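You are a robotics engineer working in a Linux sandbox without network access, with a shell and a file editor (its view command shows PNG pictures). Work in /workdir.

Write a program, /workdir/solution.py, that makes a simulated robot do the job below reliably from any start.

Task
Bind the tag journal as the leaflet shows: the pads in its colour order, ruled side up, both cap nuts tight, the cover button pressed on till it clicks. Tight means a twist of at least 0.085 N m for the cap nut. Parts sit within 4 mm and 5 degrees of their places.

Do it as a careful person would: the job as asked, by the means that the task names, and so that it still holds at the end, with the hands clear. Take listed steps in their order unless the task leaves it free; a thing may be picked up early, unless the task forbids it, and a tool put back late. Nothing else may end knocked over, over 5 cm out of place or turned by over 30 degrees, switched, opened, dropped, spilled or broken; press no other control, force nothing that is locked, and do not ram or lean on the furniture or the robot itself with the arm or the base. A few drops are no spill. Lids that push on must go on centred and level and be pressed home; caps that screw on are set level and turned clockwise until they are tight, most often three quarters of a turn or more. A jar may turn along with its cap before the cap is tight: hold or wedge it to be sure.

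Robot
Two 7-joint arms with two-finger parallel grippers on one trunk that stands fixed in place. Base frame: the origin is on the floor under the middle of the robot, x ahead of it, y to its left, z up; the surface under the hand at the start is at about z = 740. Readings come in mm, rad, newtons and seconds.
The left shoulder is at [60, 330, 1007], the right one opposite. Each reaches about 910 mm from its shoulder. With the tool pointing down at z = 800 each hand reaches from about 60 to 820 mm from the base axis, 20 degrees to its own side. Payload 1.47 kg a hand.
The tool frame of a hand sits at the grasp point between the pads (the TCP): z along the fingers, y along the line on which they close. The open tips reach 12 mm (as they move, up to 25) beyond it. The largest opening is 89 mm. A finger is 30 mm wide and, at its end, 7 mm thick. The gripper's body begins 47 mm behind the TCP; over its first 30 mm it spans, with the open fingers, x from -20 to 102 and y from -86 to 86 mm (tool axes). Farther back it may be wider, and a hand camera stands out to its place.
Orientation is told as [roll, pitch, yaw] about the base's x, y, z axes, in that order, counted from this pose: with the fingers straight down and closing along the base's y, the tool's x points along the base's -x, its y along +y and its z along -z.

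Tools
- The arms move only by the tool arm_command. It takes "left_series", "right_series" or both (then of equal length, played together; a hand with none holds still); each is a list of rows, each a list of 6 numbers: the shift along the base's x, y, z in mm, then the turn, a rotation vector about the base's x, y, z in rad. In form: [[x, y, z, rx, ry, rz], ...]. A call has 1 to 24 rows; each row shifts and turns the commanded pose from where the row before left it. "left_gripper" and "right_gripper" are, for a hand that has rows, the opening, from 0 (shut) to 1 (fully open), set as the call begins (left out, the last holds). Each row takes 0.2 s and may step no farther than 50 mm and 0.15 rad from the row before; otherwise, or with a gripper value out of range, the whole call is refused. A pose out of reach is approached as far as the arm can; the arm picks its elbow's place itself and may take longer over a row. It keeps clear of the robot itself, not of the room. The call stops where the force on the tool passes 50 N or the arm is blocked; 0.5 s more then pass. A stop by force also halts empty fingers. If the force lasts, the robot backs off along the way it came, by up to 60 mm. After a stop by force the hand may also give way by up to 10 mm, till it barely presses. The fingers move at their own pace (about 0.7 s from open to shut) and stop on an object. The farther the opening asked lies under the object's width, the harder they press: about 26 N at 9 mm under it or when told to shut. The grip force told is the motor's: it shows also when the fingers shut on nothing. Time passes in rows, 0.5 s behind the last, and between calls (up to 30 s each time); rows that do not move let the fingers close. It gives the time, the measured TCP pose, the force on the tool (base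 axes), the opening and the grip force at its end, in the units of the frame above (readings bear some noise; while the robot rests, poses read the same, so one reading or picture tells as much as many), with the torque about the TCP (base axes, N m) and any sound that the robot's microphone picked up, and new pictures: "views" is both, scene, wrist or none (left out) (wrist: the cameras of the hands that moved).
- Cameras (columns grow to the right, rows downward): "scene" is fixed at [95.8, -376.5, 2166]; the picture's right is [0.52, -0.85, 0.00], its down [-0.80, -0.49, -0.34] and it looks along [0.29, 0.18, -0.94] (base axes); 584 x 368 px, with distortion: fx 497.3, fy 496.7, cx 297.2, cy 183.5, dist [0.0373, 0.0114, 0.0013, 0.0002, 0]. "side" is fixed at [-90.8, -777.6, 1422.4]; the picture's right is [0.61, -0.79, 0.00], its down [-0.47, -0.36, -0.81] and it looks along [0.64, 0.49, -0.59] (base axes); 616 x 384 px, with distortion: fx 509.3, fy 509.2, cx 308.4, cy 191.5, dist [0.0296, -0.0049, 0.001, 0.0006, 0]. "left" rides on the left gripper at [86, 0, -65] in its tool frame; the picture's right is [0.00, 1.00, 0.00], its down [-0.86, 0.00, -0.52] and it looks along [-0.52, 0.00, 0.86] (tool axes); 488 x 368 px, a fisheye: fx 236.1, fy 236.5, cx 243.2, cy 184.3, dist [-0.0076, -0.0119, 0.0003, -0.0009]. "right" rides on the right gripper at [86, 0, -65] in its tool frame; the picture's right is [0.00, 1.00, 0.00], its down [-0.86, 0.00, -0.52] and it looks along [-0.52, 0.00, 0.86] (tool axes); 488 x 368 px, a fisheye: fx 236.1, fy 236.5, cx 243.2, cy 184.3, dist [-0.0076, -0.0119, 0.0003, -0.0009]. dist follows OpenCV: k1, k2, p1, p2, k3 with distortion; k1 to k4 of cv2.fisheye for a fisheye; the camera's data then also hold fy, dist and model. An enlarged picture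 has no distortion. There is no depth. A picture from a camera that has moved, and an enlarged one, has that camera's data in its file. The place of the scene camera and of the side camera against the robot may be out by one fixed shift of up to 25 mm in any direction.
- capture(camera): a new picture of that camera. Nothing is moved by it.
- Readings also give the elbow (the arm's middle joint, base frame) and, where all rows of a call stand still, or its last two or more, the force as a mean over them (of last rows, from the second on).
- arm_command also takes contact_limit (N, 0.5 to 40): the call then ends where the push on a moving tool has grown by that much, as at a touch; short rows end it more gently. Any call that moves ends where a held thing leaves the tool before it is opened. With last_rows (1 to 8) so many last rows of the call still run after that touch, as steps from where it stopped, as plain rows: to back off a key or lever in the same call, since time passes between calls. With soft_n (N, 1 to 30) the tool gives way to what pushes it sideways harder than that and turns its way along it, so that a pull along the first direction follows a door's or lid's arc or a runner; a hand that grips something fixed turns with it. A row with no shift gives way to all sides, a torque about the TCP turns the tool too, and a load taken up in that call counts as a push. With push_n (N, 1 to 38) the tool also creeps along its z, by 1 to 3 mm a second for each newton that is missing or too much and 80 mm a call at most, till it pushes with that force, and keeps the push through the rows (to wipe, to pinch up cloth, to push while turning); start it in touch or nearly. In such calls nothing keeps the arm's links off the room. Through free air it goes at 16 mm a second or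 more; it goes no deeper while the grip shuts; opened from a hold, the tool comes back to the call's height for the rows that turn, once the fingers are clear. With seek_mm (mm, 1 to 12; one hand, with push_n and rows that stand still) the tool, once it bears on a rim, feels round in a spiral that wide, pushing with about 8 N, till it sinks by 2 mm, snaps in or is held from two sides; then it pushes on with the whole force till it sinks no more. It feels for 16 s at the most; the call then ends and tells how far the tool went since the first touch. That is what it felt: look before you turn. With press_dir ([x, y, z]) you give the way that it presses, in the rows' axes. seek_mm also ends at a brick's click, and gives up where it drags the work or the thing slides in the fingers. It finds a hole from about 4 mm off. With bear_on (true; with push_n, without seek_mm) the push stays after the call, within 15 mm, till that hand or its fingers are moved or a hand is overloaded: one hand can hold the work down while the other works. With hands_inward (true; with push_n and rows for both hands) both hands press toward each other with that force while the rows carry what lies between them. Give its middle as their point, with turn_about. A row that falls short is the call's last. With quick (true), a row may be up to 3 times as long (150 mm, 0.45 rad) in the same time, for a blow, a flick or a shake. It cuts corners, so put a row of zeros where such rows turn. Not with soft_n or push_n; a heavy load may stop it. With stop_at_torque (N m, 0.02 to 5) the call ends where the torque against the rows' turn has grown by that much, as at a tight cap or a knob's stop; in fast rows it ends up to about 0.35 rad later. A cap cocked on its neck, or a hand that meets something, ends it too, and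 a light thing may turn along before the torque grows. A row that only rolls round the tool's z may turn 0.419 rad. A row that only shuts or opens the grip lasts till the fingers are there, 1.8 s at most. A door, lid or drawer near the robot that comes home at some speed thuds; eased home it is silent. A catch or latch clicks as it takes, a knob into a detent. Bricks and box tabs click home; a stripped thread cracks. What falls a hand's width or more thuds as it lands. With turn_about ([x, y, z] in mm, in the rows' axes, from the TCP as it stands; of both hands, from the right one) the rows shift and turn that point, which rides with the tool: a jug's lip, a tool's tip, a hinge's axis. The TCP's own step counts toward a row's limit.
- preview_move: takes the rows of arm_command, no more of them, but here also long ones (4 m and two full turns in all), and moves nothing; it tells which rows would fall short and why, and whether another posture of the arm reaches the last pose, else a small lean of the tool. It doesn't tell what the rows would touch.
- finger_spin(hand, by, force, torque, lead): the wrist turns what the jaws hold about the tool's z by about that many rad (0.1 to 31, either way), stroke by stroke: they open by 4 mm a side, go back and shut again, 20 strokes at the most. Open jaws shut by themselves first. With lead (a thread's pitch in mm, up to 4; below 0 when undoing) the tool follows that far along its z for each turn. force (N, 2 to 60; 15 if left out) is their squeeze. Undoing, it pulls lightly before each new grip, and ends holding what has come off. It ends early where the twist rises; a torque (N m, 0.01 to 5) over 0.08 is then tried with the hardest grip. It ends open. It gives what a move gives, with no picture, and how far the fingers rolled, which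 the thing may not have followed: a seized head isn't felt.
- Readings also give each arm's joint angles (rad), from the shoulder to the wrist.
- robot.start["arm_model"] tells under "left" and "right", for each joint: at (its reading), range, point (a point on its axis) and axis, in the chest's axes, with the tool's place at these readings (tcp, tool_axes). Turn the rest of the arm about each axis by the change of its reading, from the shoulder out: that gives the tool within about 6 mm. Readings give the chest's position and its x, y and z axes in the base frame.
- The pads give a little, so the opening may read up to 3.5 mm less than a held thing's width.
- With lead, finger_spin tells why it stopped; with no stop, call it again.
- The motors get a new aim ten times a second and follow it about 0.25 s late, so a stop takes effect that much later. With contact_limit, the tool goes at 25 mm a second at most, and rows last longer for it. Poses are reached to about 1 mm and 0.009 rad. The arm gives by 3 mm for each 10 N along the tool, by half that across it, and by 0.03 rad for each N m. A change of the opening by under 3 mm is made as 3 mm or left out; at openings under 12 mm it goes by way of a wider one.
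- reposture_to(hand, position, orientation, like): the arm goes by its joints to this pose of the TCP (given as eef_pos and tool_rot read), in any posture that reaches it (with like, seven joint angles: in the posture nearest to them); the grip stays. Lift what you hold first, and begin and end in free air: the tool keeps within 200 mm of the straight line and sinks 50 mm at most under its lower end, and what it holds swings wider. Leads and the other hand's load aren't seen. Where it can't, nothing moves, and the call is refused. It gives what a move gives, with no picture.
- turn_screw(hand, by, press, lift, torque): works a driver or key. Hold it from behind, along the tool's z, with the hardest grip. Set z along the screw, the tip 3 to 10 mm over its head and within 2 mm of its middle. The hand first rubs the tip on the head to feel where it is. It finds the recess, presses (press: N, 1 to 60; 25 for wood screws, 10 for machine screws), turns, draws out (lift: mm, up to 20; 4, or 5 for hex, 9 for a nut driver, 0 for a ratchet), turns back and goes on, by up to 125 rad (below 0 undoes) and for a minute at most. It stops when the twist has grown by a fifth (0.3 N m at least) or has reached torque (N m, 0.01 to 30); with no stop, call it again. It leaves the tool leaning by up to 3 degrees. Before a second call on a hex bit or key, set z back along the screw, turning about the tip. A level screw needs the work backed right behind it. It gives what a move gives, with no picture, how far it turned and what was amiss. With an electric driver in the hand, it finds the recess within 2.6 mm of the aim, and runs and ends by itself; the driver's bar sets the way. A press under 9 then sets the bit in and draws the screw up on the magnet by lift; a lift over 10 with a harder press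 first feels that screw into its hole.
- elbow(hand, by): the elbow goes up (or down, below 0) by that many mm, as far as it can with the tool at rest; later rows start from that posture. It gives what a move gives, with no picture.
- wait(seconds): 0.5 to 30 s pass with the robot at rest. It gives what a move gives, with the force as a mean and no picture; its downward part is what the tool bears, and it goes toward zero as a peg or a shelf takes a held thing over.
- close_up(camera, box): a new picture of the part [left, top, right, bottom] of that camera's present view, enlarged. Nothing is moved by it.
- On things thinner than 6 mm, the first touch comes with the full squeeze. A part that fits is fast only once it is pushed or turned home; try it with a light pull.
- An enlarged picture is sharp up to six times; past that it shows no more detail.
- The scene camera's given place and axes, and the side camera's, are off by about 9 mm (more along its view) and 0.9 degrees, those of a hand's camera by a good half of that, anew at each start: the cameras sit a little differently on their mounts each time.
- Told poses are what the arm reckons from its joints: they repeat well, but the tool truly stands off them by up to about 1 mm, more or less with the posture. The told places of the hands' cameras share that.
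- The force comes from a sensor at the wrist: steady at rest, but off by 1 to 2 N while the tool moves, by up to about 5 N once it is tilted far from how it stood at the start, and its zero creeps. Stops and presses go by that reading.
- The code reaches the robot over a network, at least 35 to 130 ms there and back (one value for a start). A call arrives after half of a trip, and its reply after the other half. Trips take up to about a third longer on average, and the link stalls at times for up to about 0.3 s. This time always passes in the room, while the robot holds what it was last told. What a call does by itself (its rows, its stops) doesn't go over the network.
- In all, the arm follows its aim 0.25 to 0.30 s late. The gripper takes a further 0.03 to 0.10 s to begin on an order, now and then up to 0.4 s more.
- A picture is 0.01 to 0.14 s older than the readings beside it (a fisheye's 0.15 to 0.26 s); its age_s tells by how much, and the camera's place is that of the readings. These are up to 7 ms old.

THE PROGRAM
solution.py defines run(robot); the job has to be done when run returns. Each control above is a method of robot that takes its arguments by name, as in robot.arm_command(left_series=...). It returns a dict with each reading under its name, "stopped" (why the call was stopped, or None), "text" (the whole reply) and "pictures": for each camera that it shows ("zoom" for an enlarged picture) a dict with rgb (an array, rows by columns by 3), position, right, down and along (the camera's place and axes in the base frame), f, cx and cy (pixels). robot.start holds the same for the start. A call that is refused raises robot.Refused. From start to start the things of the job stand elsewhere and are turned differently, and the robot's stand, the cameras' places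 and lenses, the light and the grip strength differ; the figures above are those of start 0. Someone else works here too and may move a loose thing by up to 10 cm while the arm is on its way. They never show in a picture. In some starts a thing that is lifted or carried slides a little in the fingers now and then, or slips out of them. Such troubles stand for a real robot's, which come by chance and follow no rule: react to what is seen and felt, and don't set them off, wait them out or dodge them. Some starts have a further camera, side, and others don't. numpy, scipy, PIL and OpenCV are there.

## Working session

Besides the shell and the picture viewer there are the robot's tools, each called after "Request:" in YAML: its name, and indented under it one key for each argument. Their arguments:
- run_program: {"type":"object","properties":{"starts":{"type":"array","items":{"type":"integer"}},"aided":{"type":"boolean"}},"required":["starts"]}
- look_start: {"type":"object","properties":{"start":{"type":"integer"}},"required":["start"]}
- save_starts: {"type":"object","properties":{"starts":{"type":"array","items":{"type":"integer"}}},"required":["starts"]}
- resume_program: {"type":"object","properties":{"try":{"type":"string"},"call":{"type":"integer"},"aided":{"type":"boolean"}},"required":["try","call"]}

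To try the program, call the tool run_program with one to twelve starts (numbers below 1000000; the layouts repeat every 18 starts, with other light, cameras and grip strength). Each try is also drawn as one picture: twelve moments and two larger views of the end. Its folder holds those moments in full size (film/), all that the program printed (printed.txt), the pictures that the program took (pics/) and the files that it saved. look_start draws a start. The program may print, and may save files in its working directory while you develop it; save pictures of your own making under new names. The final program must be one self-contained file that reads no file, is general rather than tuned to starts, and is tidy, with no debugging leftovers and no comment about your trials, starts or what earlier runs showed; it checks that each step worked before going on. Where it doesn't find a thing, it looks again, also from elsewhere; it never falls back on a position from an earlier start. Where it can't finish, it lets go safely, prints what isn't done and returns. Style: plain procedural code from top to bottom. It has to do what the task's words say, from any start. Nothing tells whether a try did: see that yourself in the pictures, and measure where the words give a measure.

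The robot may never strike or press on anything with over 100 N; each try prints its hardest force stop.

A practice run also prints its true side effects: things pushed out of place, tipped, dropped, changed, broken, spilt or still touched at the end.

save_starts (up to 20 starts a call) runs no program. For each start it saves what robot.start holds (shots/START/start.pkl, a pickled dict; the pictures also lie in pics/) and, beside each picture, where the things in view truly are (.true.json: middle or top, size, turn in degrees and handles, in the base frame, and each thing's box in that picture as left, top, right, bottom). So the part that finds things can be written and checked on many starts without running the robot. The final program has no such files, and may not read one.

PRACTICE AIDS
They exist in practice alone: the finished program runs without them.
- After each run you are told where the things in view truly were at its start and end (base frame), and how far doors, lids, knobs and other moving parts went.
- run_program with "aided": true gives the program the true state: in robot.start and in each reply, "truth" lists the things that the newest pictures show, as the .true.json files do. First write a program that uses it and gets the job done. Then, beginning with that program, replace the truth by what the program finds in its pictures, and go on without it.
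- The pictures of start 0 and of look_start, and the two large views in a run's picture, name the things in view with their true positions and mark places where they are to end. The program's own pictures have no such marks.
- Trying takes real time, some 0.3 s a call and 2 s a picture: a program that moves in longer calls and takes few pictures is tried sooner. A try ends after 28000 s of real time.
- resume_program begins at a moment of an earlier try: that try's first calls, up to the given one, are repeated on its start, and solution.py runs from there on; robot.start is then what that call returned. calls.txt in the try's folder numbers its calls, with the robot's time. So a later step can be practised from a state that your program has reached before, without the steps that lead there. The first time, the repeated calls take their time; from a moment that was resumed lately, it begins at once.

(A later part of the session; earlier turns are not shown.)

Request:
run_program:
  starts: [8,9,10,11,12,13,14,15]
  aided: true

```text
start 8: the program ran to its end; ended at 1301 s after 573 calls; force stops 0; side effects: none; picture: runs/040_start8/film.png
truly, at the start (base frame, mm): paper pad middle [539.0, 222.0, 757.0], turned -86.0 degrees; paper pad middle [427.0, -313.0, 757.0], turned -84.0 degrees; paper pad middle [559.0, 47.0, 757.0], turned -84.0 degrees; paper pad middle [531.0, 310.0, 757.0], turned -86.0 degrees; paper pad middle [446.0, -488.0, 757.0], turned -84.0 degrees; paper pad middle [419.0, -226.0, 757.0], turned -83.0 degrees; paper pad middle [547.0, 134.0, 757.0], turned -86.0 degrees; cover board middle [436.0, -401.0, 758.0], turned -84.0 degrees; binding strip middle [737.0, 181.0, 756.0], turned -97.0 degrees; cap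 nut middle [841.0, 245.0, 747.0], turned 147.0 degrees; cap nut middle [649.0, -233.0, 747.0], turned 18.0 degrees; cover button middle [610.0, -195.0, 746.0], turned 167.0 degrees; back board middle [565.0, -100.0, 783.0], turned -90.0 degrees; paper rest middle [541.0, 178.0, 747.0], turned -85.0 degrees
truly, at the end (base frame, mm): paper pad middle [566.0, -99.0, 759.0], turned -90.0 degrees; paper pad middle [566.0, -99.0, 765.0], turned -90.0 degrees; paper pad middle [566.0, -99.0, 771.0], turned -90.0 degrees; paper pad middle [566.0, -99.0, 777.0], turned -90.0 degrees; paper pad middle [566.0, -99.0, 783.0], turned -90.0 degrees; paper pad middle [567.0, -99.0, 789.0], turned -90.0 degrees; paper pad middle [566.0, -99.0, 795.0], turned -90.0 degrees; cover board middle [566.0, -99.0, 802.0], turned -90.0 degrees; binding strip middle [627.0, -99.0, 804.0], turned -90.0 degrees; cap nut middle [628.0, -81.0, 814.0], turned 113.0 degrees; cap nut middle [628.0, -117.0, 814.0], turned -12.0 degrees; cover button middle [531.0, -99.0, 808.0], turned -164.0 degrees; paper rest middle [428.0, -357.0, 747.0], turned -84.0 degrees; fittings board middle [697.0, -400.0, 743.0], turned -90.0 degrees
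pad 1: forced drop
pad 2: forced drop
pad 3: forced drop
pad 4: forced drop
pad 5: forced drop
pad 5: stopped in row 14 (right hand): the held thing left the tool
pad 5: stopped in row 5 (right hand): the held thing left the tool
pad 7: forced drop
cover: forced drop
cover: forced drop
strip: forced drop
strip: forced drop
first cap nut: forced drop
second cap nut: forced drop
button: forced drop
The journal is bound.

start 9: the program ran to its end; ended at 1739 s after 786 calls; force stops 1, the hardest at 50 N; side effects: none; picture: runs/040_start9/film.png
truly, at the start (base frame, mm): paper pad middle [491.0, 92.0, 757.0], turned -77.0 degrees; paper pad middle [573.0, -402.0, 757.0], turned -101.0 degrees; paper pad middle [540.0, -77.0, 757.0], turned -74.0 degrees; paper pad middle [469.0, 177.0, 757.0], turned -77.0 degrees; paper pad middle [539.0, -575.0, 757.0], turned -101.0 degrees; paper pad middle [592.0, -316.0, 757.0], turned -100.0 degrees; paper pad middle [514.0, 7.0, 757.0], turned -77.0 degrees; cover board middle [556.0, -488.0, 758.0], turned -101.0 degrees; binding strip middle [762.0, 108.0, 756.0], turned -63.0 degrees; cap nut middle [698.0, -198.0, 747.0], turned -135.0 degrees; cap nut middle [742.0, -156.0, 747.0], turned 163.0 degrees; cover button middle [726.0, -365.0, 746.0], turned 39.0 degrees; paper rest middle [501.0, 49.0, 747.0], turned -75.0 degrees; back board middle [565.0, -200.0, 783.0], turned -90.0 degrees; paper rest middle [561.0, -444.0, 747.0], turned -101.0 degrees; fittings board middle [778.0, 77.0, 747.0], turned -63.0 degrees
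truly, at the end (base frame, mm): paper pad middle [566.0, -200.0, 759.0], turned -90.0 degrees; paper pad middle [566.0, -200.0, 765.0], turned -90.0 degrees; paper pad middle [566.0, -200.0, 771.0], turned -91.0 degrees; paper pad middle [566.0, -200.0, 777.0], turned -91.0 degrees; paper pad middle [566.0, -200.0, 783.0], turned -91.0 degrees; paper pad middle [566.0, -200.0, 789.0], turned -91.0 degrees; paper pad middle [566.0, -200.0, 795.0], turned -91.0 degrees; cover board middle [565.0, -202.0, 802.0], turned -89.0 degrees; binding strip middle [627.0, -201.0, 804.0], turned 91.0 degrees; cap nut middle [627.0, -218.0, 814.0], turned 119.0 degrees; cap nut middle [627.0, -182.0, 814.0], turned 53.0 degrees; cover button middle [561.0, -274.0, 746.0], turned 80.0 degrees; paper rest middle [557.0, -449.0, 747.0], turned -101.0 degrees; fittings board middle [697.0, -500.0, 743.0], turned -90.0 degrees
pad 1: forced drop
pad 2: forced drop
pad 3: forced drop
pad 4: forced drop
pad 5: forced drop
pad 5: stopped in row 8 (right hand): the force on the tool passed its limit at 50 N (the readings are from after the stop)
pad 6: forced drop
pad 7: forced drop
strip: forced drop
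strip: forced drop
strip: the fingers did not close on it
strip: stopped in row 19 (right hand): the held thing left the tool
strip: the fingers did not close on it
first cap nut: forced drop
first cap nut: forced drop
second cap nut: forced drop
second cap nut: forced drop
second cap nut: the fingers did not close on it
button: forced drop
button: the fingers did not close on it
button: the fingers did not close on it
button: forced drop
button: the fingers did not close on it
button: the fingers did not close on it
button: the fingers did not close on it
button: the fingers did not close on it
button: the fingers did not close on it
button: the fingers did not close on it
button: the fingers did not close on it
button: the fingers did not close on it
Not done: button

start 10: the program ran to its end; ended at 1562 s after 725 calls; force stops 0; side effects: none; picture: runs/040_start10/film.png
truly, at the start (base frame, mm): paper pad middle [541.0, 174.0, 757.0], turned -87.0 degrees; paper pad middle [463.0, -358.0, 757.0], turned -95.0 degrees; paper pad middle [558.0, -1.0, 757.0], turned -85.0 degrees; paper pad middle [534.0, 262.0, 757.0], turned -87.0 degrees; paper pad middle [449.0, -534.0, 757.0], turned -95.0 degrees; paper pad middle [472.0, -271.0, 757.0], turned -93.0 degrees; paper pad middle [548.0, 87.0, 757.0], turned -87.0 degrees; cover board middle [455.0, -446.0, 758.0], turned -95.0 degrees; binding strip middle [669.0, 184.0, 756.0], turned -95.0 degrees; cap nut middle [794.0, 95.0, 747.0], turned -79.0 degrees; cap nut middle [681.0, -290.0, 747.0], turned -100.0 degrees; cover button middle [802.0, -484.0, 746.0], turned -20.0 degrees; back board middle [565.0, -150.0, 783.0], turned -90.0 degrees; paper rest middle [543.0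, 130.0, 747.0], turned -86.0 degrees; fittings board middle [666.0, 149.0, 747.0], turned -95.0 degrees; paper rest middle [456.0, -402.0, 747.0], turned -95.0 degrees
truly, at the end (base frame, mm): paper pad middle [567.0, -149.0, 759.0], turned -90.0 degrees; paper pad middle [567.0, -149.0, 765.0], turned -90.0 degrees; paper pad middle [566.0, -149.0, 771.0], turned -90.0 degrees; paper pad middle [567.0, -148.0, 777.0], turned -90.0 degrees; paper pad middle [567.0, -148.0, 783.0], turned -90.0 degrees; paper pad middle [567.0, -148.0, 789.0], turned -91.0 degrees; paper pad middle [567.0, -148.0, 795.0], turned -91.0 degrees; cover board middle [566.0, -148.0, 802.0], turned -91.0 degrees; binding strip middle [628.0, -148.0, 804.0], turned 89.0 degrees; cap nut middle [628.0, -131.0, 814.0], turned 148.0 degrees; cap nut middle [628.0, -167.0, 814.0], turned 74.0 degrees; cover button middle [531.0, -147.0, 808.0], turned -23.0 degrees; paper rest middle [456.0, -402.0, 747.0], turned -95.0 degrees; fittings board middle [697.0, -450.0, 743.0], turned -90.0 degrees
pad 1: forced drop
pad 2: forced drop
pad 3: forced drop
pad 4: forced drop
pad 5: forced drop
pad 6: forced drop
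cover: forced drop
cover: forced drop
strip: the fingers did not close on it
strip: forced drop
strip: forced drop
first cap nut: forced drop
second cap nut: forced drop
second cap nut: forced drop
button: forced drop
button: forced drop
The journal is bound.

start 11: the program ran to its end; ended at 1520 s after 709 calls; force stops 0; side effects: none; picture: runs/040_start11/film.png
truly, at the start (base frame, mm): paper pad middle [508.0, 129.0, 757.0], turned -82.0 degrees; paper pad middle [583.0, -418.0, 757.0], turned -97.0 degrees; paper pad middle [541.0, -43.0, 757.0], turned -79.0 degrees; paper pad middle [493.0, 216.0, 757.0], turned -82.0 degrees; paper pad middle [562.0, -593.0, 757.0], turned -97.0 degrees; paper pad middle [595.0, -331.0, 757.0], turned -96.0 degrees; paper pad middle [522.0, 43.0, 757.0], turned -82.0 degrees; cover board middle [572.0, -506.0, 758.0], turned -97.0 degrees; binding strip middle [777.0, 126.0, 756.0], turned -118.0 degrees; cap nut middle [648.0, -112.0, 747.0], turned -140.0 degrees; cap nut middle [515.0, -714.0, 747.0], turned 20.0 degrees; cover button middle [707.0, -287.0, 746.0], turned -30.0 degrees; back board middle [565.0, -200.0, 783.0], turned -90.0 degrees; paper rest middle [514.0, 86.0, 747.0], turned -80.0 degrees; fittings board middle [761.0, 95.0, 747.0], turned -118.0 degrees; paper rest middle [574.0, -461.0, 747.0], turned -97.0 degrees
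truly, at the end (base frame, mm): paper pad middle [566.0, -199.0, 759.0], turned -90.0 degrees; paper pad middle [566.0, -199.0, 765.0], turned -90.0 degrees; paper pad middle [567.0, -199.0, 771.0], turned -90.0 degrees; paper pad middle [567.0, -199.0, 777.0], turned -90.0 degrees; paper pad middle [567.0, -199.0, 783.0], turned -90.0 degrees; paper pad middle [567.0, -199.0, 789.0], turned -90.0 degrees; paper pad middle [567.0, -199.0, 795.0], turned -90.0 degrees; cover board middle [566.0, -199.0, 802.0], turned -90.0 degrees; binding strip middle [628.0, -199.0, 804.0], turned -90.0 degrees; cap nut middle [628.0, -217.0, 814.0], turned 109.0 degrees; cap nut middle [628.0, -181.0, 814.0], turned 134.0 degrees; cover button middle [531.0, -199.0, 808.0], turned -102.0 degrees; paper rest middle [573.0, -462.0, 747.0], turned -97.0 degrees; fittings board middle [697.0, -500.0, 743.0], turned -90.0 degrees
pad 2: forced drop
pad 3: forced drop
pad 4: forced drop
pad 4: stopped in row 4 (right hand): the held thing left the tool
pad 5: forced drop
pad 5: stopped in row 5 (right hand): the held thing left the tool
pad 5: stopped in row 6 (right hand): the held thing left the tool
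pad 6: forced drop
cover: forced drop
strip: forced drop
strip: the fingers did not close on it
strip: forced drop
first cap nut: forced drop
first cap nut: forced drop
second cap nut: forced drop
second cap nut: forced drop
button: forced drop
button: forced drop
The journal is bound.

start 12: the program ran to its end; ended at 1258 s after 557 calls; force stops 0; side effects: none; picture: runs/040_start12/film.png
truly, at the start (base frame, mm): paper pad middle [496.0, 114.0, 757.0], turned -102.0 degrees; paper pad middle [478.0, -438.0, 757.0], turned -75.0 degrees; paper pad middle [467.0, -60.0, 757.0], turned -100.0 degrees; paper pad middle [512.0, 200.0, 757.0], turned -102.0 degrees; paper pad middle [525.0, -608.0, 757.0], turned -75.0 degrees; paper pad middle [457.0, -353.0, 757.0], turned -74.0 degrees; paper pad middle [479.0, 27.0, 757.0], turned -102.0 degrees; cover board middle [501.0, -523.0, 758.0], turned -75.0 degrees; binding strip middle [641.0, 20.0, 756.0], turned -81.0 degrees; cap nut middle [615.0, -42.0, 747.0], turned 95.0 degrees; cap nut middle [750.0, -361.0, 747.0], turned -62.0 degrees; cover button middle [686.0, -288.0, 746.0], turned -71.0 degrees; back board middle [565.0, -200.0, 783.0], turned -90.0 degrees; paper rest middle [486.0, 71.0, 747.0], turned -101.0 degrees; fittings board middle [647.0, -15.0, 747.0], turned -81.0 degrees; paper rest middle [487.0, -481.0, 747.0], turned -75.0 degrees
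truly, at the end (base frame, mm): paper pad middle [566.0, -200.0, 759.0], turned -90.0 degrees; paper pad middle [566.0, -200.0, 765.0], turned -90.0 degrees; paper pad middle [566.0, -200.0, 771.0], turned -90.0 degrees; paper pad middle [566.0, -200.0, 777.0], turned -90.0 degrees; paper pad middle [566.0, -200.0, 783.0], turned -90.0 degrees; paper pad middle [566.0, -200.0, 789.0], turned -90.0 degrees; paper pad middle [566.0, -200.0, 795.0], turned -90.0 degrees; cover board middle [565.0, -199.0, 802.0], turned -91.0 degrees; binding strip middle [628.0, -200.0, 804.0], turned -89.0 degrees; cap nut middle [628.0, -182.0, 814.0], turned -140.0 degrees; cap nut middle [627.0, -218.0, 814.0], turned -70.0 degrees; cover button middle [530.0, -199.0, 808.0], turned -85.0 degrees; paper rest middle [487.0, -481.0, 747.0], turned -75.0 degrees; fittings board middle [697.0, -500.0, 743.0], turned -90.0 degrees
pad 1: forced drop
pad 2: forced drop
pad 3: forced drop
pad 4: forced drop
pad 5: forced drop
pad 6: forced drop
pad 7: forced drop
cover: forced drop
cover: forced drop
strip: forced drop
first cap nut: forced drop
first cap nut: forced drop
second cap nut: forced drop
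second cap nut: forced drop
button: forced drop
The journal is bound.

start 13: the program ran to its end; ended at 1385 s after 717 calls; force stops 0; side effects: none; picture: runs/040_start13/film.png
truly, at the start (base frame, mm): paper pad middle [565.0, 147.0, 757.0], turned -78.0 degrees; paper pad middle [613.0, -383.0, 757.0], turned -73.0 degrees; paper pad middle [609.0, -24.0, 757.0], turned -76.0 degrees; paper pad middle [545.0, 232.0, 757.0], turned -78.0 degrees; paper pad middle [665.0, -552.0, 757.0], turned -73.0 degrees; paper pad middle [589.0, -299.0, 757.0], turned -72.0 degrees; paper pad middle [585.0, 61.0, 757.0], turned -78.0 degrees; cover board middle [639.0, -468.0, 758.0], turned -73.0 degrees; binding strip middle [779.0, 232.0, 756.0], turned -97.0 degrees; cap nut middle [777.0, -62.0, 747.0], turned -32.0 degrees; cap nut middle [782.0, -328.0, 747.0], turned 155.0 degrees; cover button middle [823.0, -337.0, 746.0], turned 164.0 degrees; paper rest middle [574.0, 104.0, 747.0], turned -77.0 degrees; back board middle [665.0, -150.0, 783.0], turned -90.0 degrees; paper rest middle [623.0, -427.0, 747.0], turned -73.0 degrees
truly, at the end (base frame, mm): paper pad middle [665.0, -150.0, 759.0], turned -91.0 degrees; paper pad middle [666.0, -150.0, 765.0], turned -90.0 degrees; paper pad middle [666.0, -149.0, 771.0], turned -91.0 degrees; paper pad middle [665.0, -150.0, 777.0], turned -90.0 degrees; paper pad middle [665.0, -149.0, 783.0], turned -91.0 degrees; paper pad middle [665.0, -150.0, 789.0], turned -91.0 degrees; paper pad middle [665.0, -149.0, 795.0], turned -91.0 degrees; cover board middle [665.0, -149.0, 802.0], turned -91.0 degrees; binding strip middle [727.0, -150.0, 804.0], turned -91.0 degrees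; cap nut middle [588.0, -82.0, 747.0], turned -87.0 degrees; cap nut middle [727.0, -132.0, 814.0], turned 154.0 degrees; cover button middle [823.0, -337.0, 746.0], turned 164.0 degrees; paper rest middle [621.0, -427.0, 747.0], turned -72.0 degrees
pad 1: forced drop
pad 1: stopped in row 5 (right hand): the held thing left the tool
pad 2: forced drop
pad 2: the fingers did not close on it
pad 3: stopped in row 9 (right hand): the held thing left the tool
pad 4: forced drop
pad 5: stopped in row 3 (right hand): the held thing left the tool
pad 6: forced drop
pad 7: forced drop
cover: forced drop
cover: forced drop
strip: forced drop
strip: forced drop
strip: the fingers did not close on it
strip: stopped in row 10 (right hand): the held thing left the tool
first cap nut: forced drop
first cap nut: forced drop
second cap nut: forced drop
second cap nut: the fingers did not close on it
second cap nut: the fingers did not close on it
second cap nut: the fingers did not close on it
second cap nut: the fingers did not close on it
second cap nut: the fingers did not close on it
second cap nut: the fingers did not close on it
second cap nut: the fingers did not close on it
second cap nut: the fingers did not close on it
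second cap nut: the fingers did not close on it
second cap nut: the fingers did not close on it
second cap nut: the fingers did not close on it
Not done: second cap nut, button

start 14: the program ran to its end; ended at 2008 s after 877 calls; force stops 1, the hardest at 50 N; side effects: none; picture: runs/040_start14/film.png
truly, at the start (base frame, mm): paper pad middle [618.0, 144.0, 757.0], turned -91.0 degrees; paper pad middle [647.0, -423.0, 757.0], turned -80.0 degrees; paper pad middle [621.0, -32.0, 757.0], turned -89.0 degrees; paper pad middle [619.0, 232.0, 757.0], turned -91.0 degrees; paper pad middle [676.0, -596.0, 757.0], turned -80.0 degrees; paper pad middle [634.0, -335.0, 757.0], turned -79.0 degrees; paper pad middle [618.0, 56.0, 757.0], turned -91.0 degrees; cover board middle [661.0, -509.0, 758.0], turned -80.0 degrees; binding strip middle [862.0, 112.0, 756.0], turned -90.0 degrees; cap nut middle [706.0, -123.0, 747.0], turned 155.0 degrees; cap nut middle [534.0, -225.0, 747.0], turned 41.0 degrees; cover button middle [764.0, -297.0, 746.0], turned 168.0 degrees; paper rest middle [617.0, 100.0, 747.0], turned -90.0 degrees; back board middle [665.0, -200.0, 783.0], turned -90.0 degrees
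truly, at the end (base frame, mm): paper pad middle [666.0, -199.0, 759.0], turned -90.0 degrees; paper pad middle [666.0, -199.0, 765.0], turned -90.0 degrees; paper pad middle [667.0, -199.0, 771.0], turned -90.0 degrees; paper pad middle [666.0, -198.0, 777.0], turned -91.0 degrees; paper pad middle [667.0, -198.0, 783.0], turned -91.0 degrees; paper pad middle [666.0, -198.0, 789.0], turned -91.0 degrees; paper pad middle [667.0, -201.0, 795.0], turned -89.0 degrees; cover board middle [666.0, -201.0, 802.0], turned -89.0 degrees; binding strip middle [728.0, -200.0, 804.0], turned -89.0 degrees; cap nut middle [728.0, -218.0, 814.0], turned -118.0 degrees; cap nut middle [728.0, -182.0, 814.0], turned 9.0 degrees; cover button middle [502.0, -99.0, 746.0], turned -33.0 degrees; paper rest middle [653.0, -469.0, 747.0], turned -80.0 degrees
pad 1: forced drop
pad 2: forced drop
pad 4: forced drop
pad 5: forced drop
pad 5: it is out of reach
pad 6: stopped in row 5 (right hand): the held thing left the tool
pad 6: forced drop
pad 6: stopped in row 4 (right hand): the held thing left the tool
pad 7: forced drop
cover: forced drop
cover: forced drop
strip: forced drop
strip: forced drop
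first cap nut: forced drop
first cap nut: forced drop
second cap nut: forced drop
second cap nut: the fingers did not close on it
second cap nut: forced drop
button: forced drop
button: forced drop
button: it does not click
button: stopped in row 10 (right hand): the held thing left the tool
button: it does not click
button: it does not click
button: it does not click
button: it does not click
button: stopped in row 7 (right hand): the force on the tool passed its limit at 50 N (the readings are from after the stop)
button: it does not click
button: it does not click
button: it does not click
Not done: button

start 15: the program ran to its end; ended at 1408 s after 644 calls; force stops 0; side effects: none; picture: runs/040_start15/film.png
truly, at the start (base frame, mm): paper pad middle [488.0, 114.0, 757.0], turned -110.0 degrees; paper pad middle [497.0, -419.0, 757.0], turned -110.0 degrees; paper pad middle [434.0, -54.0, 757.0], turned -108.0 degrees; paper pad middle [517.0, 197.0, 757.0], turned -110.0 degrees; paper pad middle [438.0, -585.0, 757.0], turned -110.0 degrees; paper pad middle [528.0, -337.0, 757.0], turned -108.0 degrees; paper pad middle [460.0, 31.0, 757.0], turned -110.0 degrees; cover board middle [467.0, -502.0, 758.0], turned -110.0 degrees; binding strip middle [663.0, 128.0, 756.0], turned -98.0 degrees; cap nut middle [728.0, 202.0, 747.0], turned 46.0 degrees; cap nut middle [712.0, -471.0, 753.0], turned -63.0 degrees; cover button middle [706.0, -279.0, 746.0], turned 63.0 degrees; back board middle [565.0, -200.0, 783.0], turned -90.0 degrees; paper rest middle [473.0, 73.0, 747.0], turned -109.0 degrees; fittings board middle [658.0, 93.0, 747.0], turned -98.0 degrees; leaflet middle [858.0, -86.0, 873.0], turned -85.0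 degrees
truly, at the end (base frame, mm): paper pad middle [567.0, -199.0, 759.0], turned -90.0 degrees; paper pad middle [567.0, -199.0, 765.0], turned -90.0 degrees; paper pad middle [566.0, -199.0, 771.0], turned -90.0 degrees; paper pad middle [566.0, -199.0, 777.0], turned -90.0 degrees; paper pad middle [566.0, -199.0, 783.0], turned -90.0 degrees; paper pad middle [566.0, -199.0, 789.0], turned -90.0 degrees; paper pad middle [566.0, -199.0, 795.0], turned -90.0 degrees; cover board middle [566.0, -199.0, 802.0], turned -90.0 degrees; binding strip middle [628.0, -199.0, 804.0], turned -90.0 degrees; cap nut middle [628.0, -181.0, 814.0], turned -67.0 degrees; cap nut middle [628.0, -217.0, 814.0], turned 166.0 degrees; cover button middle [531.0, -199.0, 808.0], turned 95.0 degrees; paper rest middle [479.0, -461.0, 747.0], turned -110.0 degrees; fittings board middle [688.0, -500.0, 743.0], turned -99.0 degrees
pad 1: forced drop
pad 2: forced drop
pad 3: forced drop
pad 4: forced drop
pad 5: forced drop
pad 6: forced drop
cover: forced drop
cover: forced drop
strip: the fingers did not close on it
strip: forced drop
first cap nut: forced drop
first cap nut: forced drop
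second cap nut: forced drop
second cap nut: forced drop
button: forced drop
The journal is bound.
```

```bash
cd /workdir; wc -l dev/sol.py; sed -n 1,420p dev/sol.py
```

```text
1201 dev/sol.py
"""Binds the tag journal: the pads in the leaflet's order, cover, strip, cap nuts, cover button.

A pose is [x, y, z, heading, tilt, roll] in the base frame. A hand's own frame has x towards its
camera and z up its wrist; a part's has its origin on the top outline and x towards its holes.
"""
import itertools
import re

import cv2
import numpy as np
from scipy.optimize import least_squares
from scipy.signal import fftconvolve
from scipy.spatial.transform import Rotation

TABLE = 740.0
CRADLE_TOP = 751.0
BOARD_TOP = 756.0
POST_TOP = 815.0
TRAVEL = 875.0
OPEN = 88.8
NEAREST = 240.0           # nearer than this, the cameras see the robot's own stand
TIGHT, SNUG = 0.1, 0.15   # the twist that a nut has to reach, and the most that it is given
SHOULDERS = {"left": np.array([60, 330, 1007.0]), "right": np.array([60, -330, 1007.0])}
PARKED = {"left": np.array([380, 540, 1020, 0, 0, 0.0]), "right": np.array([380, -540, 1020, 0, 0, 0.0])}
HAND_BOXES = [((-20, 20), (-75, 75), (47, 65)), ((-32, 32), (-50, 50), (65, 160)), ((60, 104), (-12, 12), (55, 90)),
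              ((-48, -28), (-25, 25), (85, 125)), ((-55, 55), (-55, 55), (160, 300))]
HAND = np.array([p for box in HAND_BOXES for p in itertools.product(*(np.linspace(*side, 5) for side in box))])
BETWEEN_JAWS = np.array([1, 0, 1, 0, 1, 0])   # the parts of a held thing's pose that the jaws leave free
NUDGES = ((0, 0), (0, 0), (0, 1.2), (0, -1.2), (1.2, 0), (-1.2, 0))
UNSEEN = np.array([5000, 0, TABLE, 0, 0, 0])

# Length, width and height of the top outline of each kind of part.
SIZES = {"pad": (147, 56, 6), "cover": (150, 58, 4), "strip": (24, 58, 5), "crosswise strip": (58, 24, 5),
         "button": (22, 22, 8.5), "leaning button": (22, 22, 8.5),
         "nut": (14, 14, 13), "lying nut": (14, 14, 7), "upturned nut": (14, 14, 14)}
# Where the fingertips go: ahead of the part's middle and above its underside.
HOLDS = {"pad": (3.5, 0.3), "cover": (4, 0.3), "strip": (-4, 0.7), "crosswise strip": (0, 0.7),
         "button": (0, 2), "leaning button": (0, 0), "nut": (0, 4), "lying nut": (10, 1), "upturned nut": (10, 4)}
HOLES = {"pad": 61.5, "cover": 62.0, "strip": 0.0}
RIMS = {"nut": 6.25, "button": 10.85, "post": 2.62, "stud": 1.8}
RED, BRASS, BLACK = np.array([0.32, -0.45, -0.38]), np.array([0.36, 0.11, -0.65]), np.array([-0.2, -0.25, -0.27])

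NOW = {}      # the robot's latest readings
AIM = {}      # the pose last commanded, by hand
LENS = {}     # each hand's camera, in the hand's frame
WHITE = {}    # each camera's colour cast
HELD = {}     # the kind of part that a hand holds, and its pose in the hand's frame
SURVEY = []   # the latest pictures of the whole table
LEADS = {}    # where to look for a part, by name
VISITED = []  # where the present search has looked already
CAPPED = []   # the posts that have their nut
FAILED = []   # poses at which taking or setting down a part did not work
SCENE = {"leaflet": UNSEEN, "journal": UNSEEN, "colours": []}


class Setback(Exception):
    """A step did not work out."""


# Geometry

def wrap(angle):
    return (angle + np.pi) % (2 * np.pi) - np.pi


def axes(pose):
    return Rotation.from_euler("ZYX", [pose[3], -pose[4], pose[5]]).as_matrix()


def place(pose, points):
    return pose[:3] + np.asarray(points, float) @ axes(pose).T


def local(pose, points):
    return (np.asarray(points, float) - pose[:3]) @ axes(pose)


def pose_of(position, matrix, near=0.0):
    heading, tilt, roll = Rotation.from_matrix(matrix).as_euler("ZYX")
    return np.r_[position, near + wrap(heading - near), -tilt, roll]


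def compose(outer, inner):
    return pose_of(place(outer, inner[:3]), axes(outer) @ axes(inner), outer[3] + inner[3])


def inverse(pose):
    return pose_of(-pose[:3] @ axes(pose), axes(pose).T)


def raised(pose, by):
    return pose + [0, 0, by, 0, 0, 0]


def is_near(pose, others, distance):
    return any(np.linalg.norm(pose[:2] - other[:2]) < distance for other in others)


def grid(centre, half, step):
    ticks = np.arange(-half, half + 1e-6, step)
    return np.stack(np.broadcast_arrays(centre[0] + ticks[:, None], centre[1] + ticks[None, :], centre[2]), -1)


def bearing(hand, point):
    return np.arctan2(point[1] - SHOULDERS[hand][1], point[0] - SHOULDERS[hand][0])


def tip(width):
    """How far the fingertips reach beyond the TCP at this opening."""
    return np.sqrt(55 ** 2 - (35.5 - (OPEN - width) / 2) ** 2) - 29.7


def strain(hand, pose):
    """Nought for an easy pose, more where the wrist is nearly straight, infinite out of reach."""
    fingers = -axes(pose)[:, 2]
    wrist = pose[:3] - 247 * fingers - SHOULDERS[hand]
    aside = wrist - (wrist @ fingers) * fingers
    wrist -= 76 * aside / np.linalg.norm(aside)
    span, azimuth = np.linalg.norm(wrist), np.arctan2(wrist[1], wrist[0])
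    if not 150 < span < 646 or abs(pose[3] - azimuth) > 2.65:
        return np.inf
    slope = np.arcsin(wrist[2] / span) - np.arccos((span ** 2 + 351 ** 2 - 300 ** 2) / (702 * span)) - 0.22
    _, sideways, upward = fingers @ axes([0, 0, 0, azimuth, slope, 0])
    return 5 * max(0, 0.35 - np.hypot(sideways, min(upward, 0))) + max(0, span - 630) / 4


def leaflet_gap(points):
    x, y, z = local(SCENE["leaflet"], points).T
    return np.max([0.5 * z - 0.866 * x, np.abs(y) - 210, z - 265], 0)


def beside_journal(points):
    x, y, _ = local(SCENE["journal"], points).T
    return np.maximum(np.abs(x + 62) - 75, np.abs(y) - 30)


def journal_gap(points):
    x, y, z = local(SCENE["journal"], points).T
    return np.minimum(np.maximum(beside_journal(points), z),
                      np.max([np.abs(x) - 7, np.abs(y) - 25, points[:, 2] - POST_TOP - 6], 0))


def resting(kind, point):
    """The point at about the height that such a part has there: on the journal, its cradle or the table."""
    beside = beside_journal(point[:3])
    if beside < 4:
        return np.r_[point[:2], SCENE["journal"][2] + 8]
    return np.r_[point[:2], TABLE + 16 if kind in HOLES else (CRADLE_TOP if beside < 17 else TABLE) + 8]


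def finger_points(width):
    across = [side * (width / 2 + thick) for side in (-1, 1) for thick in (0, 7, 14)]
    return np.array(list(itertools.product((-15, -5, 5, 15), across, (-tip(width), 0, 20, 40))))


def risk(hand, pose, width):
    """What speaks against a pose: strain on the arm, nearness to leaflet and journal, earlier failures."""
    points = place(pose, np.vstack([HAND, finger_points(width)]))
    cradle_gap = np.maximum(beside_journal(points) - 17, 3 * (points[:, 2] - CRADLE_TOP))
    gap = min(leaflet_gap(points).min() - 8, journal_gap(points).min() + 2, cradle_gap.min() + 6)
    failures = sum(np.linalg.norm(pose[:3] - old[:3]) < 8 and np.cos(2 * (pose[3] - old[3])) > 0.7 for old in FAILED)
    return strain(hand, pose) + max(0, 15 - gap) / 8 + 3 * failures if gap > 0 else np.inf


# Moving

def told(hand):
    position = np.array(NOW[hand + "_eef_pos"], float)
    matrix = Rotation.from_euler("xyz", NOW[hand + "_tool_rot"]).as_matrix() * [-1, -1, 1]
    return pose_of(position, matrix, AIM[hand][3] if hand in AIM else 0)


def note(hand, reply):
    """Keep the readings of a call that leaves the hand where it sees fit."""
    NOW.update(reply)
    AIM[hand] = told(hand)
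    return reply


def steps(start, end, length):
    change = end - start
    count = max(np.linalg.norm(change[:3]) / length, np.abs(change[3:]).sum() / 0.14)
    return np.linspace(start, end, int(np.ceil(count - 1e-6)) + 1)


def go(robot, hand, *goals, width=None, still=1, touch=None):
    """Move through the poses; with touch, only till the push has grown by that many newtons."""
    rows = []
    for goal in goals:
        poses = steps(AIM[hand], goal, 5 if touch else 40)
        rows += [np.r_[b[:3] - a[:3], Rotation.from_matrix(axes(b) @ axes(a).T).as_rotvec()].tolist()
                 for a, b in zip(poses, poses[1:])]
        AIM[hand] = goal
    rows += [[0.0] * 6] * still
    options = {"contact_limit": touch} if touch else {}
    if width is not None:
        options[hand + "_gripper"] = min(1.0, float(width) / OPEN)
    for first in range(0, len(rows), 24):
        NOW.update(robot.arm_command(**{hand + "_series": rows[first:first + 24]}, **options))
        log("  go", hand, told(hand), np.array(NOW[hand + "_joint angles"]), NOW[hand + "_width"], NOW[hand + "_wrist_force"], NOW["stopped"] and NOW["stopped"][:110], [l for l in NOW["text"].split("\n") if "heard" in l or "reach" in l])  # dev
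        if NOW["stopped"] or "out of reach" in NOW["text"]:
            note(hand, NOW)
            if touch and "as much as was asked" in NOW["text"]:
                return
            raise Setback((NOW["stopped"] or "a pose is out of reach").split(";")[0])
    AIM[hand] = (AIM[hand] + told(hand)) / 2


def lifted(hand, pose):
    """The pose raised clear of the things on the table; a held part stays low, so that it cannot fall far."""
    if hand not in HELD:
        return raised(pose, max(0, TRAVEL - pose[2]))
    kind, held = HELD[hand]
    length, width, height = SIZES[kind]
    underside = place(held, rectangle(length, width, 6)[:, :3] - [0, 0, height])
    points = place(pose, np.vstack([HAND, finger_points(width), underside]))
    floor = np.clip(POST_TOP + 45 - 2 * beside_journal(points), TABLE + 38, POST_TOP + 15)
    return raised(pose, max(0, (floor - points[:, 2]).max()))


def drawn_back(pose):
    """The pose, if need be taken back towards the robot till the hand can pass the leaflet."""
    beyond = local(SCENE["leaflet"], pose[:3])[0] + 60
    return pose - max(0, beyond) * np.r_[axes(SCENE["leaflet"])[:, 0], 0, 0, 0]


def park(robot, hand):
    """Take the hand out of the way and give the arm its usual posture back."""
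    if np.linalg.norm(AIM[hand][:3] - PARKED[hand][:3]) > 5:
        high = raised(AIM[hand], max(0, TRAVEL + 60 - AIM[hand][2]))
        go(robot, hand, lifted(hand, AIM[hand]), drawn_back(high))
        reply = robot.reposture_to(hand=hand, position=PARKED[hand][:3].tolist(), orientation=[0, 0, np.pi],
                                   like=[-0.5, -0.3, 0, 2.3, 0, 1.2, -0.5])
        AIM[hand] = PARKED[hand]
        note(hand, reply)
        log("  park", hand, told(hand), np.array(NOW[hand + "_joint angles"]), NOW["stopped"])  # dev


def travel(robot, hand, goal, width=None, still=4):
    """Go to a pose over the tops of things, with the other hand out of the way."""
    park(robot, "left" if hand == "right" else "right")
    start = AIM[hand]
    near = np.linalg.norm(goal[:2] - start[:2]) < 30 and abs(goal[3] - start[3]) < 0.2
    corners = [start, goal] if near else [start, drawn_back(start), drawn_back(goal), goal]
    way = [lifted(hand, pose) for a, b in zip(corners, corners[1:]) for pose in steps(a, b, 30)]
    go(robot, hand, *way, goal, width=width, still=still)


def viewpoint(hand, eye, heading, tilt):
    pose = np.r_[0, 0, 0, heading, tilt, 0]
    pose[:3] = eye - place(pose, LENS[hand]["position"])
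    return pose


def go_above(robot, hand, point, height, heading):
    """Bring the camera over a point, or as nearly as the arm and the leaflet allow."""
    options = []
    for tilt, back, turn in itertools.product((0.25, 0.45, 0.65, 0.85), (0, 40, 80), (0, -0.7, 0.7, -1.4, 1.4)):
        azimuth = bearing(hand, point)
        eye = point + [-back * np.cos(azimuth), -back * np.sin(azimuth), height]
        pose = viewpoint(hand, eye, heading + turn, tilt)
        options.append((risk(hand, pose, OPEN) + strain(hand, lifted(hand, pose)) + tilt + back / 30 + abs(turn) / 2, pose))
    cost, pose = min(options, key=lambda option: option[0])
    if cost < np.inf:
        travel(robot, hand, pose, OPEN)
    return cost < np.inf


# Pictures

def project(pic, points):
    x, y, z = np.moveaxis((points - pic["position"]) @ pic["axes"], -1, 0)
    if pic.get("model") == "fisheye":
        radius = np.hypot(x, y) + 1e-9
        angle = np.arctan2(radius, z)
        scale = angle * np.polyval([*pic["dist"][::-1], 1], angle ** 2) / radius
    else:
        scale = 1 / np.maximum(z, 1e-3)
    return np.stack([pic["cx"] + pic["f"] * x * scale, pic["cy"] + pic.get("fy", pic["f"]) * y * scale], -1)


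def sample(pic, points):
    uv = project(pic, points).astype(np.float32)
    return cv2.remap(pic["rgb"], uv[..., 0], uv[..., 1], cv2.INTER_LINEAR, borderMode=cv2.BORDER_REPLICATE)


def in_view(pic, points):
    """Which points the picture shows, leaving out where a whole one has the gripper in it."""
    u, v = np.moveaxis(project(pic, points), -1, 0)
    rows, columns = pic["rgb"].shape[:2]
    seen = (u > 2) & (v > 2) & (u < columns - 3) & (v < rows - 3)
    if pic.get("model") == "fisheye":
        u, v = u - pic["cx"], v - pic["cy"]
        seen &= (np.hypot(u, v) < 0.95 * pic["f"]) & ((v < 36) | (np.abs(u) < 75) & (v < 110))
    return seen


def remounted(pic, error):
    return dict(pic, position=pic["position"] + pic["axes"] @ error[:3],
                axes=pic["axes"] @ Rotation.from_rotvec(error[3:]).as_matrix())


def prepared(raw):
    left, _, right = np.linalg.svd(np.stack([raw["right"], raw["down"], raw["along"]], 1))
    return dict(raw, axes=left @ right, cx=raw["cx"] - 0.5, cy=raw["cy"] - 0.5, rgb=raw["rgb"].astype(np.float32))


def picture(robot, hand, point=None, half=0):
    """A picture of the hand's camera, or a close-up of what lies within half of a point."""
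    if point is None:
        raw = robot.capture(camera=hand)["pictures"][hand]
    else:
        lens, point = LENS[hand], local(told(hand), point)
        rows, columns = lens["rgb"].shape[:2]
        size = int(np.clip(lens["f"] * half / np.linalg.norm(point - lens["position"]), 25, rows / 2))
        u, v = np.clip(project(lens, point), size, [columns - size, rows - size]).astype(int).tolist()
        raw = robot.close_up(camera=hand, box=[u - size, v - size, u + size, v + size])["pictures"]["zoom"]
    pic = remounted(prepared(raw), LENS[hand]["error"])
    if hand not in WHITE:
        points = grid([*pic["position"][:2], TABLE], 300, 4)
        grey = np.median(sample(pic, points)[in_view(pic, points)], 0)
        WHITE[hand] = grey / grey.mean()
    return dict(pic, rgb=pic["rgb"] / WHITE[hand], hand=hand)


def tones(pic, points):
    """Colours of the picture at a grid of points: nought on the bare table, brightness counting little."""
    level = np.log(sample(pic, points) + 2)
    light = level.mean(-1, keepdims=True)
    grey = np.exp(-((level - light) ** 2).sum(-1) / 0.01) * in_view(pic, points) + 1e-9
    level -= np.median(light[grey >= np.percentile(grey, 90) / 2])
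    return level - 0.75 * level.mean(-1, keepdims=True)


def rings(pic, points, radius):
    """How well a circle of this radius round each point of a grid lies on edges."""
    image = cv2.GaussianBlur(np.sqrt(sample(pic, points) + 4), (0, 0), 1.0)
    gx, gy = np.gradient(image, axis=(0, 1))
    strength = (gx ** 2 + gy ** 2).sum(-1)
    field = ((gx + 1j * gy) ** 2).sum(-1) / (strength + 8 * np.median(strength) + 1e-9)
    radius /= np.linalg.norm(points[0, 1] - points[0, 0])
    ticks = np.arange(-int(radius + 4), int(radius + 4) + 1)
    offset = ticks[:, None] + 1j * ticks[None, :]
    kernel = np.exp(-0.8 * (np.abs(offset) - radius) ** 2)
    return fftconvolve(field, kernel / kernel.sum() * np.exp(-2j * np.angle(offset)), "same").real


def candidates(pic, kind, colour, centre, half):
    """Scores and rough poses of what looks like such a part, on the level plane through centre."""
    length, width, _ = SIZES[kind]
    step = min(length, width) / 14
    points = grid(centre, half, step)
    tone = tones(pic, points)
    headings = np.radians(np.arange(-90, 90, 3)) if kind in HOLES else [0]
    if kind == "button":
        plain = cv2.blur(np.linalg.norm(tone - tone.mean(-1, keepdims=True).clip(0), axis=-1), (9, 9)) < 0.2
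        scores = [rings(pic, points, width / 2) * plain * in_view(pic, points)]
    else:
        leeway, unlike = {"nut": 0.35, "strip": 0.12}.get(kind, 0.17), tone - colour
        if kind == "strip":
            unlike -= unlike.mean(-1, keepdims=True).clip(None, 0.08)
        alike = np.exp(-(np.linalg.norm(unlike, axis=-1) / leeway) ** 4) * in_view(pic, points)
        offsets = grid([0, 0, 0], step * (int(np.hypot(length, width) / 2 / step) + 5), step)
        scores = []
        for heading in headings:
            x, y, _ = np.moveaxis(np.abs(local(np.r_[0, 0, 0, heading, 0, 0], offsets)), -1, 0)
            if kind == "nut":
                out, margin, weight = (np.hypot(x, y) - width / 2) / step, 4, 2
            else:
                out, margin, weight = np.maximum(x - length / 2, y - width / 2) / step, 2, 1
            inside, band = np.clip(0.5 - out, 0, 1), np.clip(1.5 - np.abs(out - margin), 0, 1)
            scores.append(fftconvolve(alike, inside / inside.sum() - weight * band / band.sum(), "same"))
    best, which = np.max(scores, 0), np.argmax(scores, 0)
    peaks = (best == cv2.dilate(best, np.ones((15, 15)))) & (best > 0.3)
    return [(score, np.r_[point, headings[k], 0, 0])
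            for score, point, k in zip(best[peaks], points[peaks], which[peaks])]


def circle(x, y, radius, count):
    angle = np.linspace(0, 2 * np.pi, count, endpoint=False)
    normal = np.stack([np.cos(angle), np.sin(angle), 0 * angle], 1)
    return np.c_[[x, y, 0] + radius * normal, normal]


def rectangle(length, width, gap):
    xs = np.arange(gap - length / 2, length / 2 - gap / 2, gap)
    ys = np.arange(gap - width / 2, width / 2 - gap / 2, gap)
    return np.array([[x, side * width / 2, 0, 0, side, 0] for side in (-1, 1) for x in xs]
                    + [[side * length / 2, y, 0, side, 0, 0] for side in (-1, 1) for y in ys], float)


def outline(kind):
    """Points on the edges of a part seen from above, each with the direction that leads off the part."""
    if kind in RIMS:
        return circle(0, 0, RIMS[kind], 60)
    holes = [circle(HOLES[kind], y, 3.25, 24) * [1, 1, 1, -1, -1, -1] for y in (-18, 18)]
    return np.vstack([rectangle(*SIZES[kind][:2], 2), *holes])


def trace(pic, line, pose, depth, slack):
    """Sight lines to the strongest edge near each point of an outline, and how exact each is.

    For a plate, which has walls of some depth, edges count most where its own colour ends.
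    """
    eye = local(pose, pic["position"]) - line[:, :3]
    pixel = np.linalg.norm(eye, axis=1).mean() / pic["f"]
    wall = np.maximum((eye * line[:, 3:]).sum(1), 0) / eye[:, 2] * depth
    offsets, step = np.linspace(-slack - 3 * pixel, slack + 3 * pixel, 61, retstep=True)
    points = place(pose, line[:, None, :3] + line[:, None, 3:] * offsets[:, None])
    profile = cv2.GaussianBlur(np.sqrt(sample(pic, points) + 4), (0, 0), sigmaX=0.8 * pixel / step, sigmaY=0.8)
    inner, outer = (profile[:, np.clip(np.arange(61) + round(side * 3 * pixel / step), 0, 60)] for side in (-1, 1))
    strength = np.linalg.norm(np.gradient(profile, axis=1), axis=2)
    if depth:
        tint = np.log(inner / np.median(profile[:, 0], 0))
        strength *= 0.1 + np.exp(-((tint - 0.75 * tint.mean(-1, keepdims=True)) ** 2).sum(-1) / 0.012)
    strongest = np.arange(len(line)), strength.argmax(1)
    seen = in_view(pic, points[strongest]) & (strongest[1] % 60 > 0)
    if depth:
        seen &= np.linalg.norm(outer - inner, axis=2)[strongest] > 0.3
    doubt = np.where(seen, np.hypot(0.5 * pixel + 0.05, 0.4 * wall), np.inf)
```

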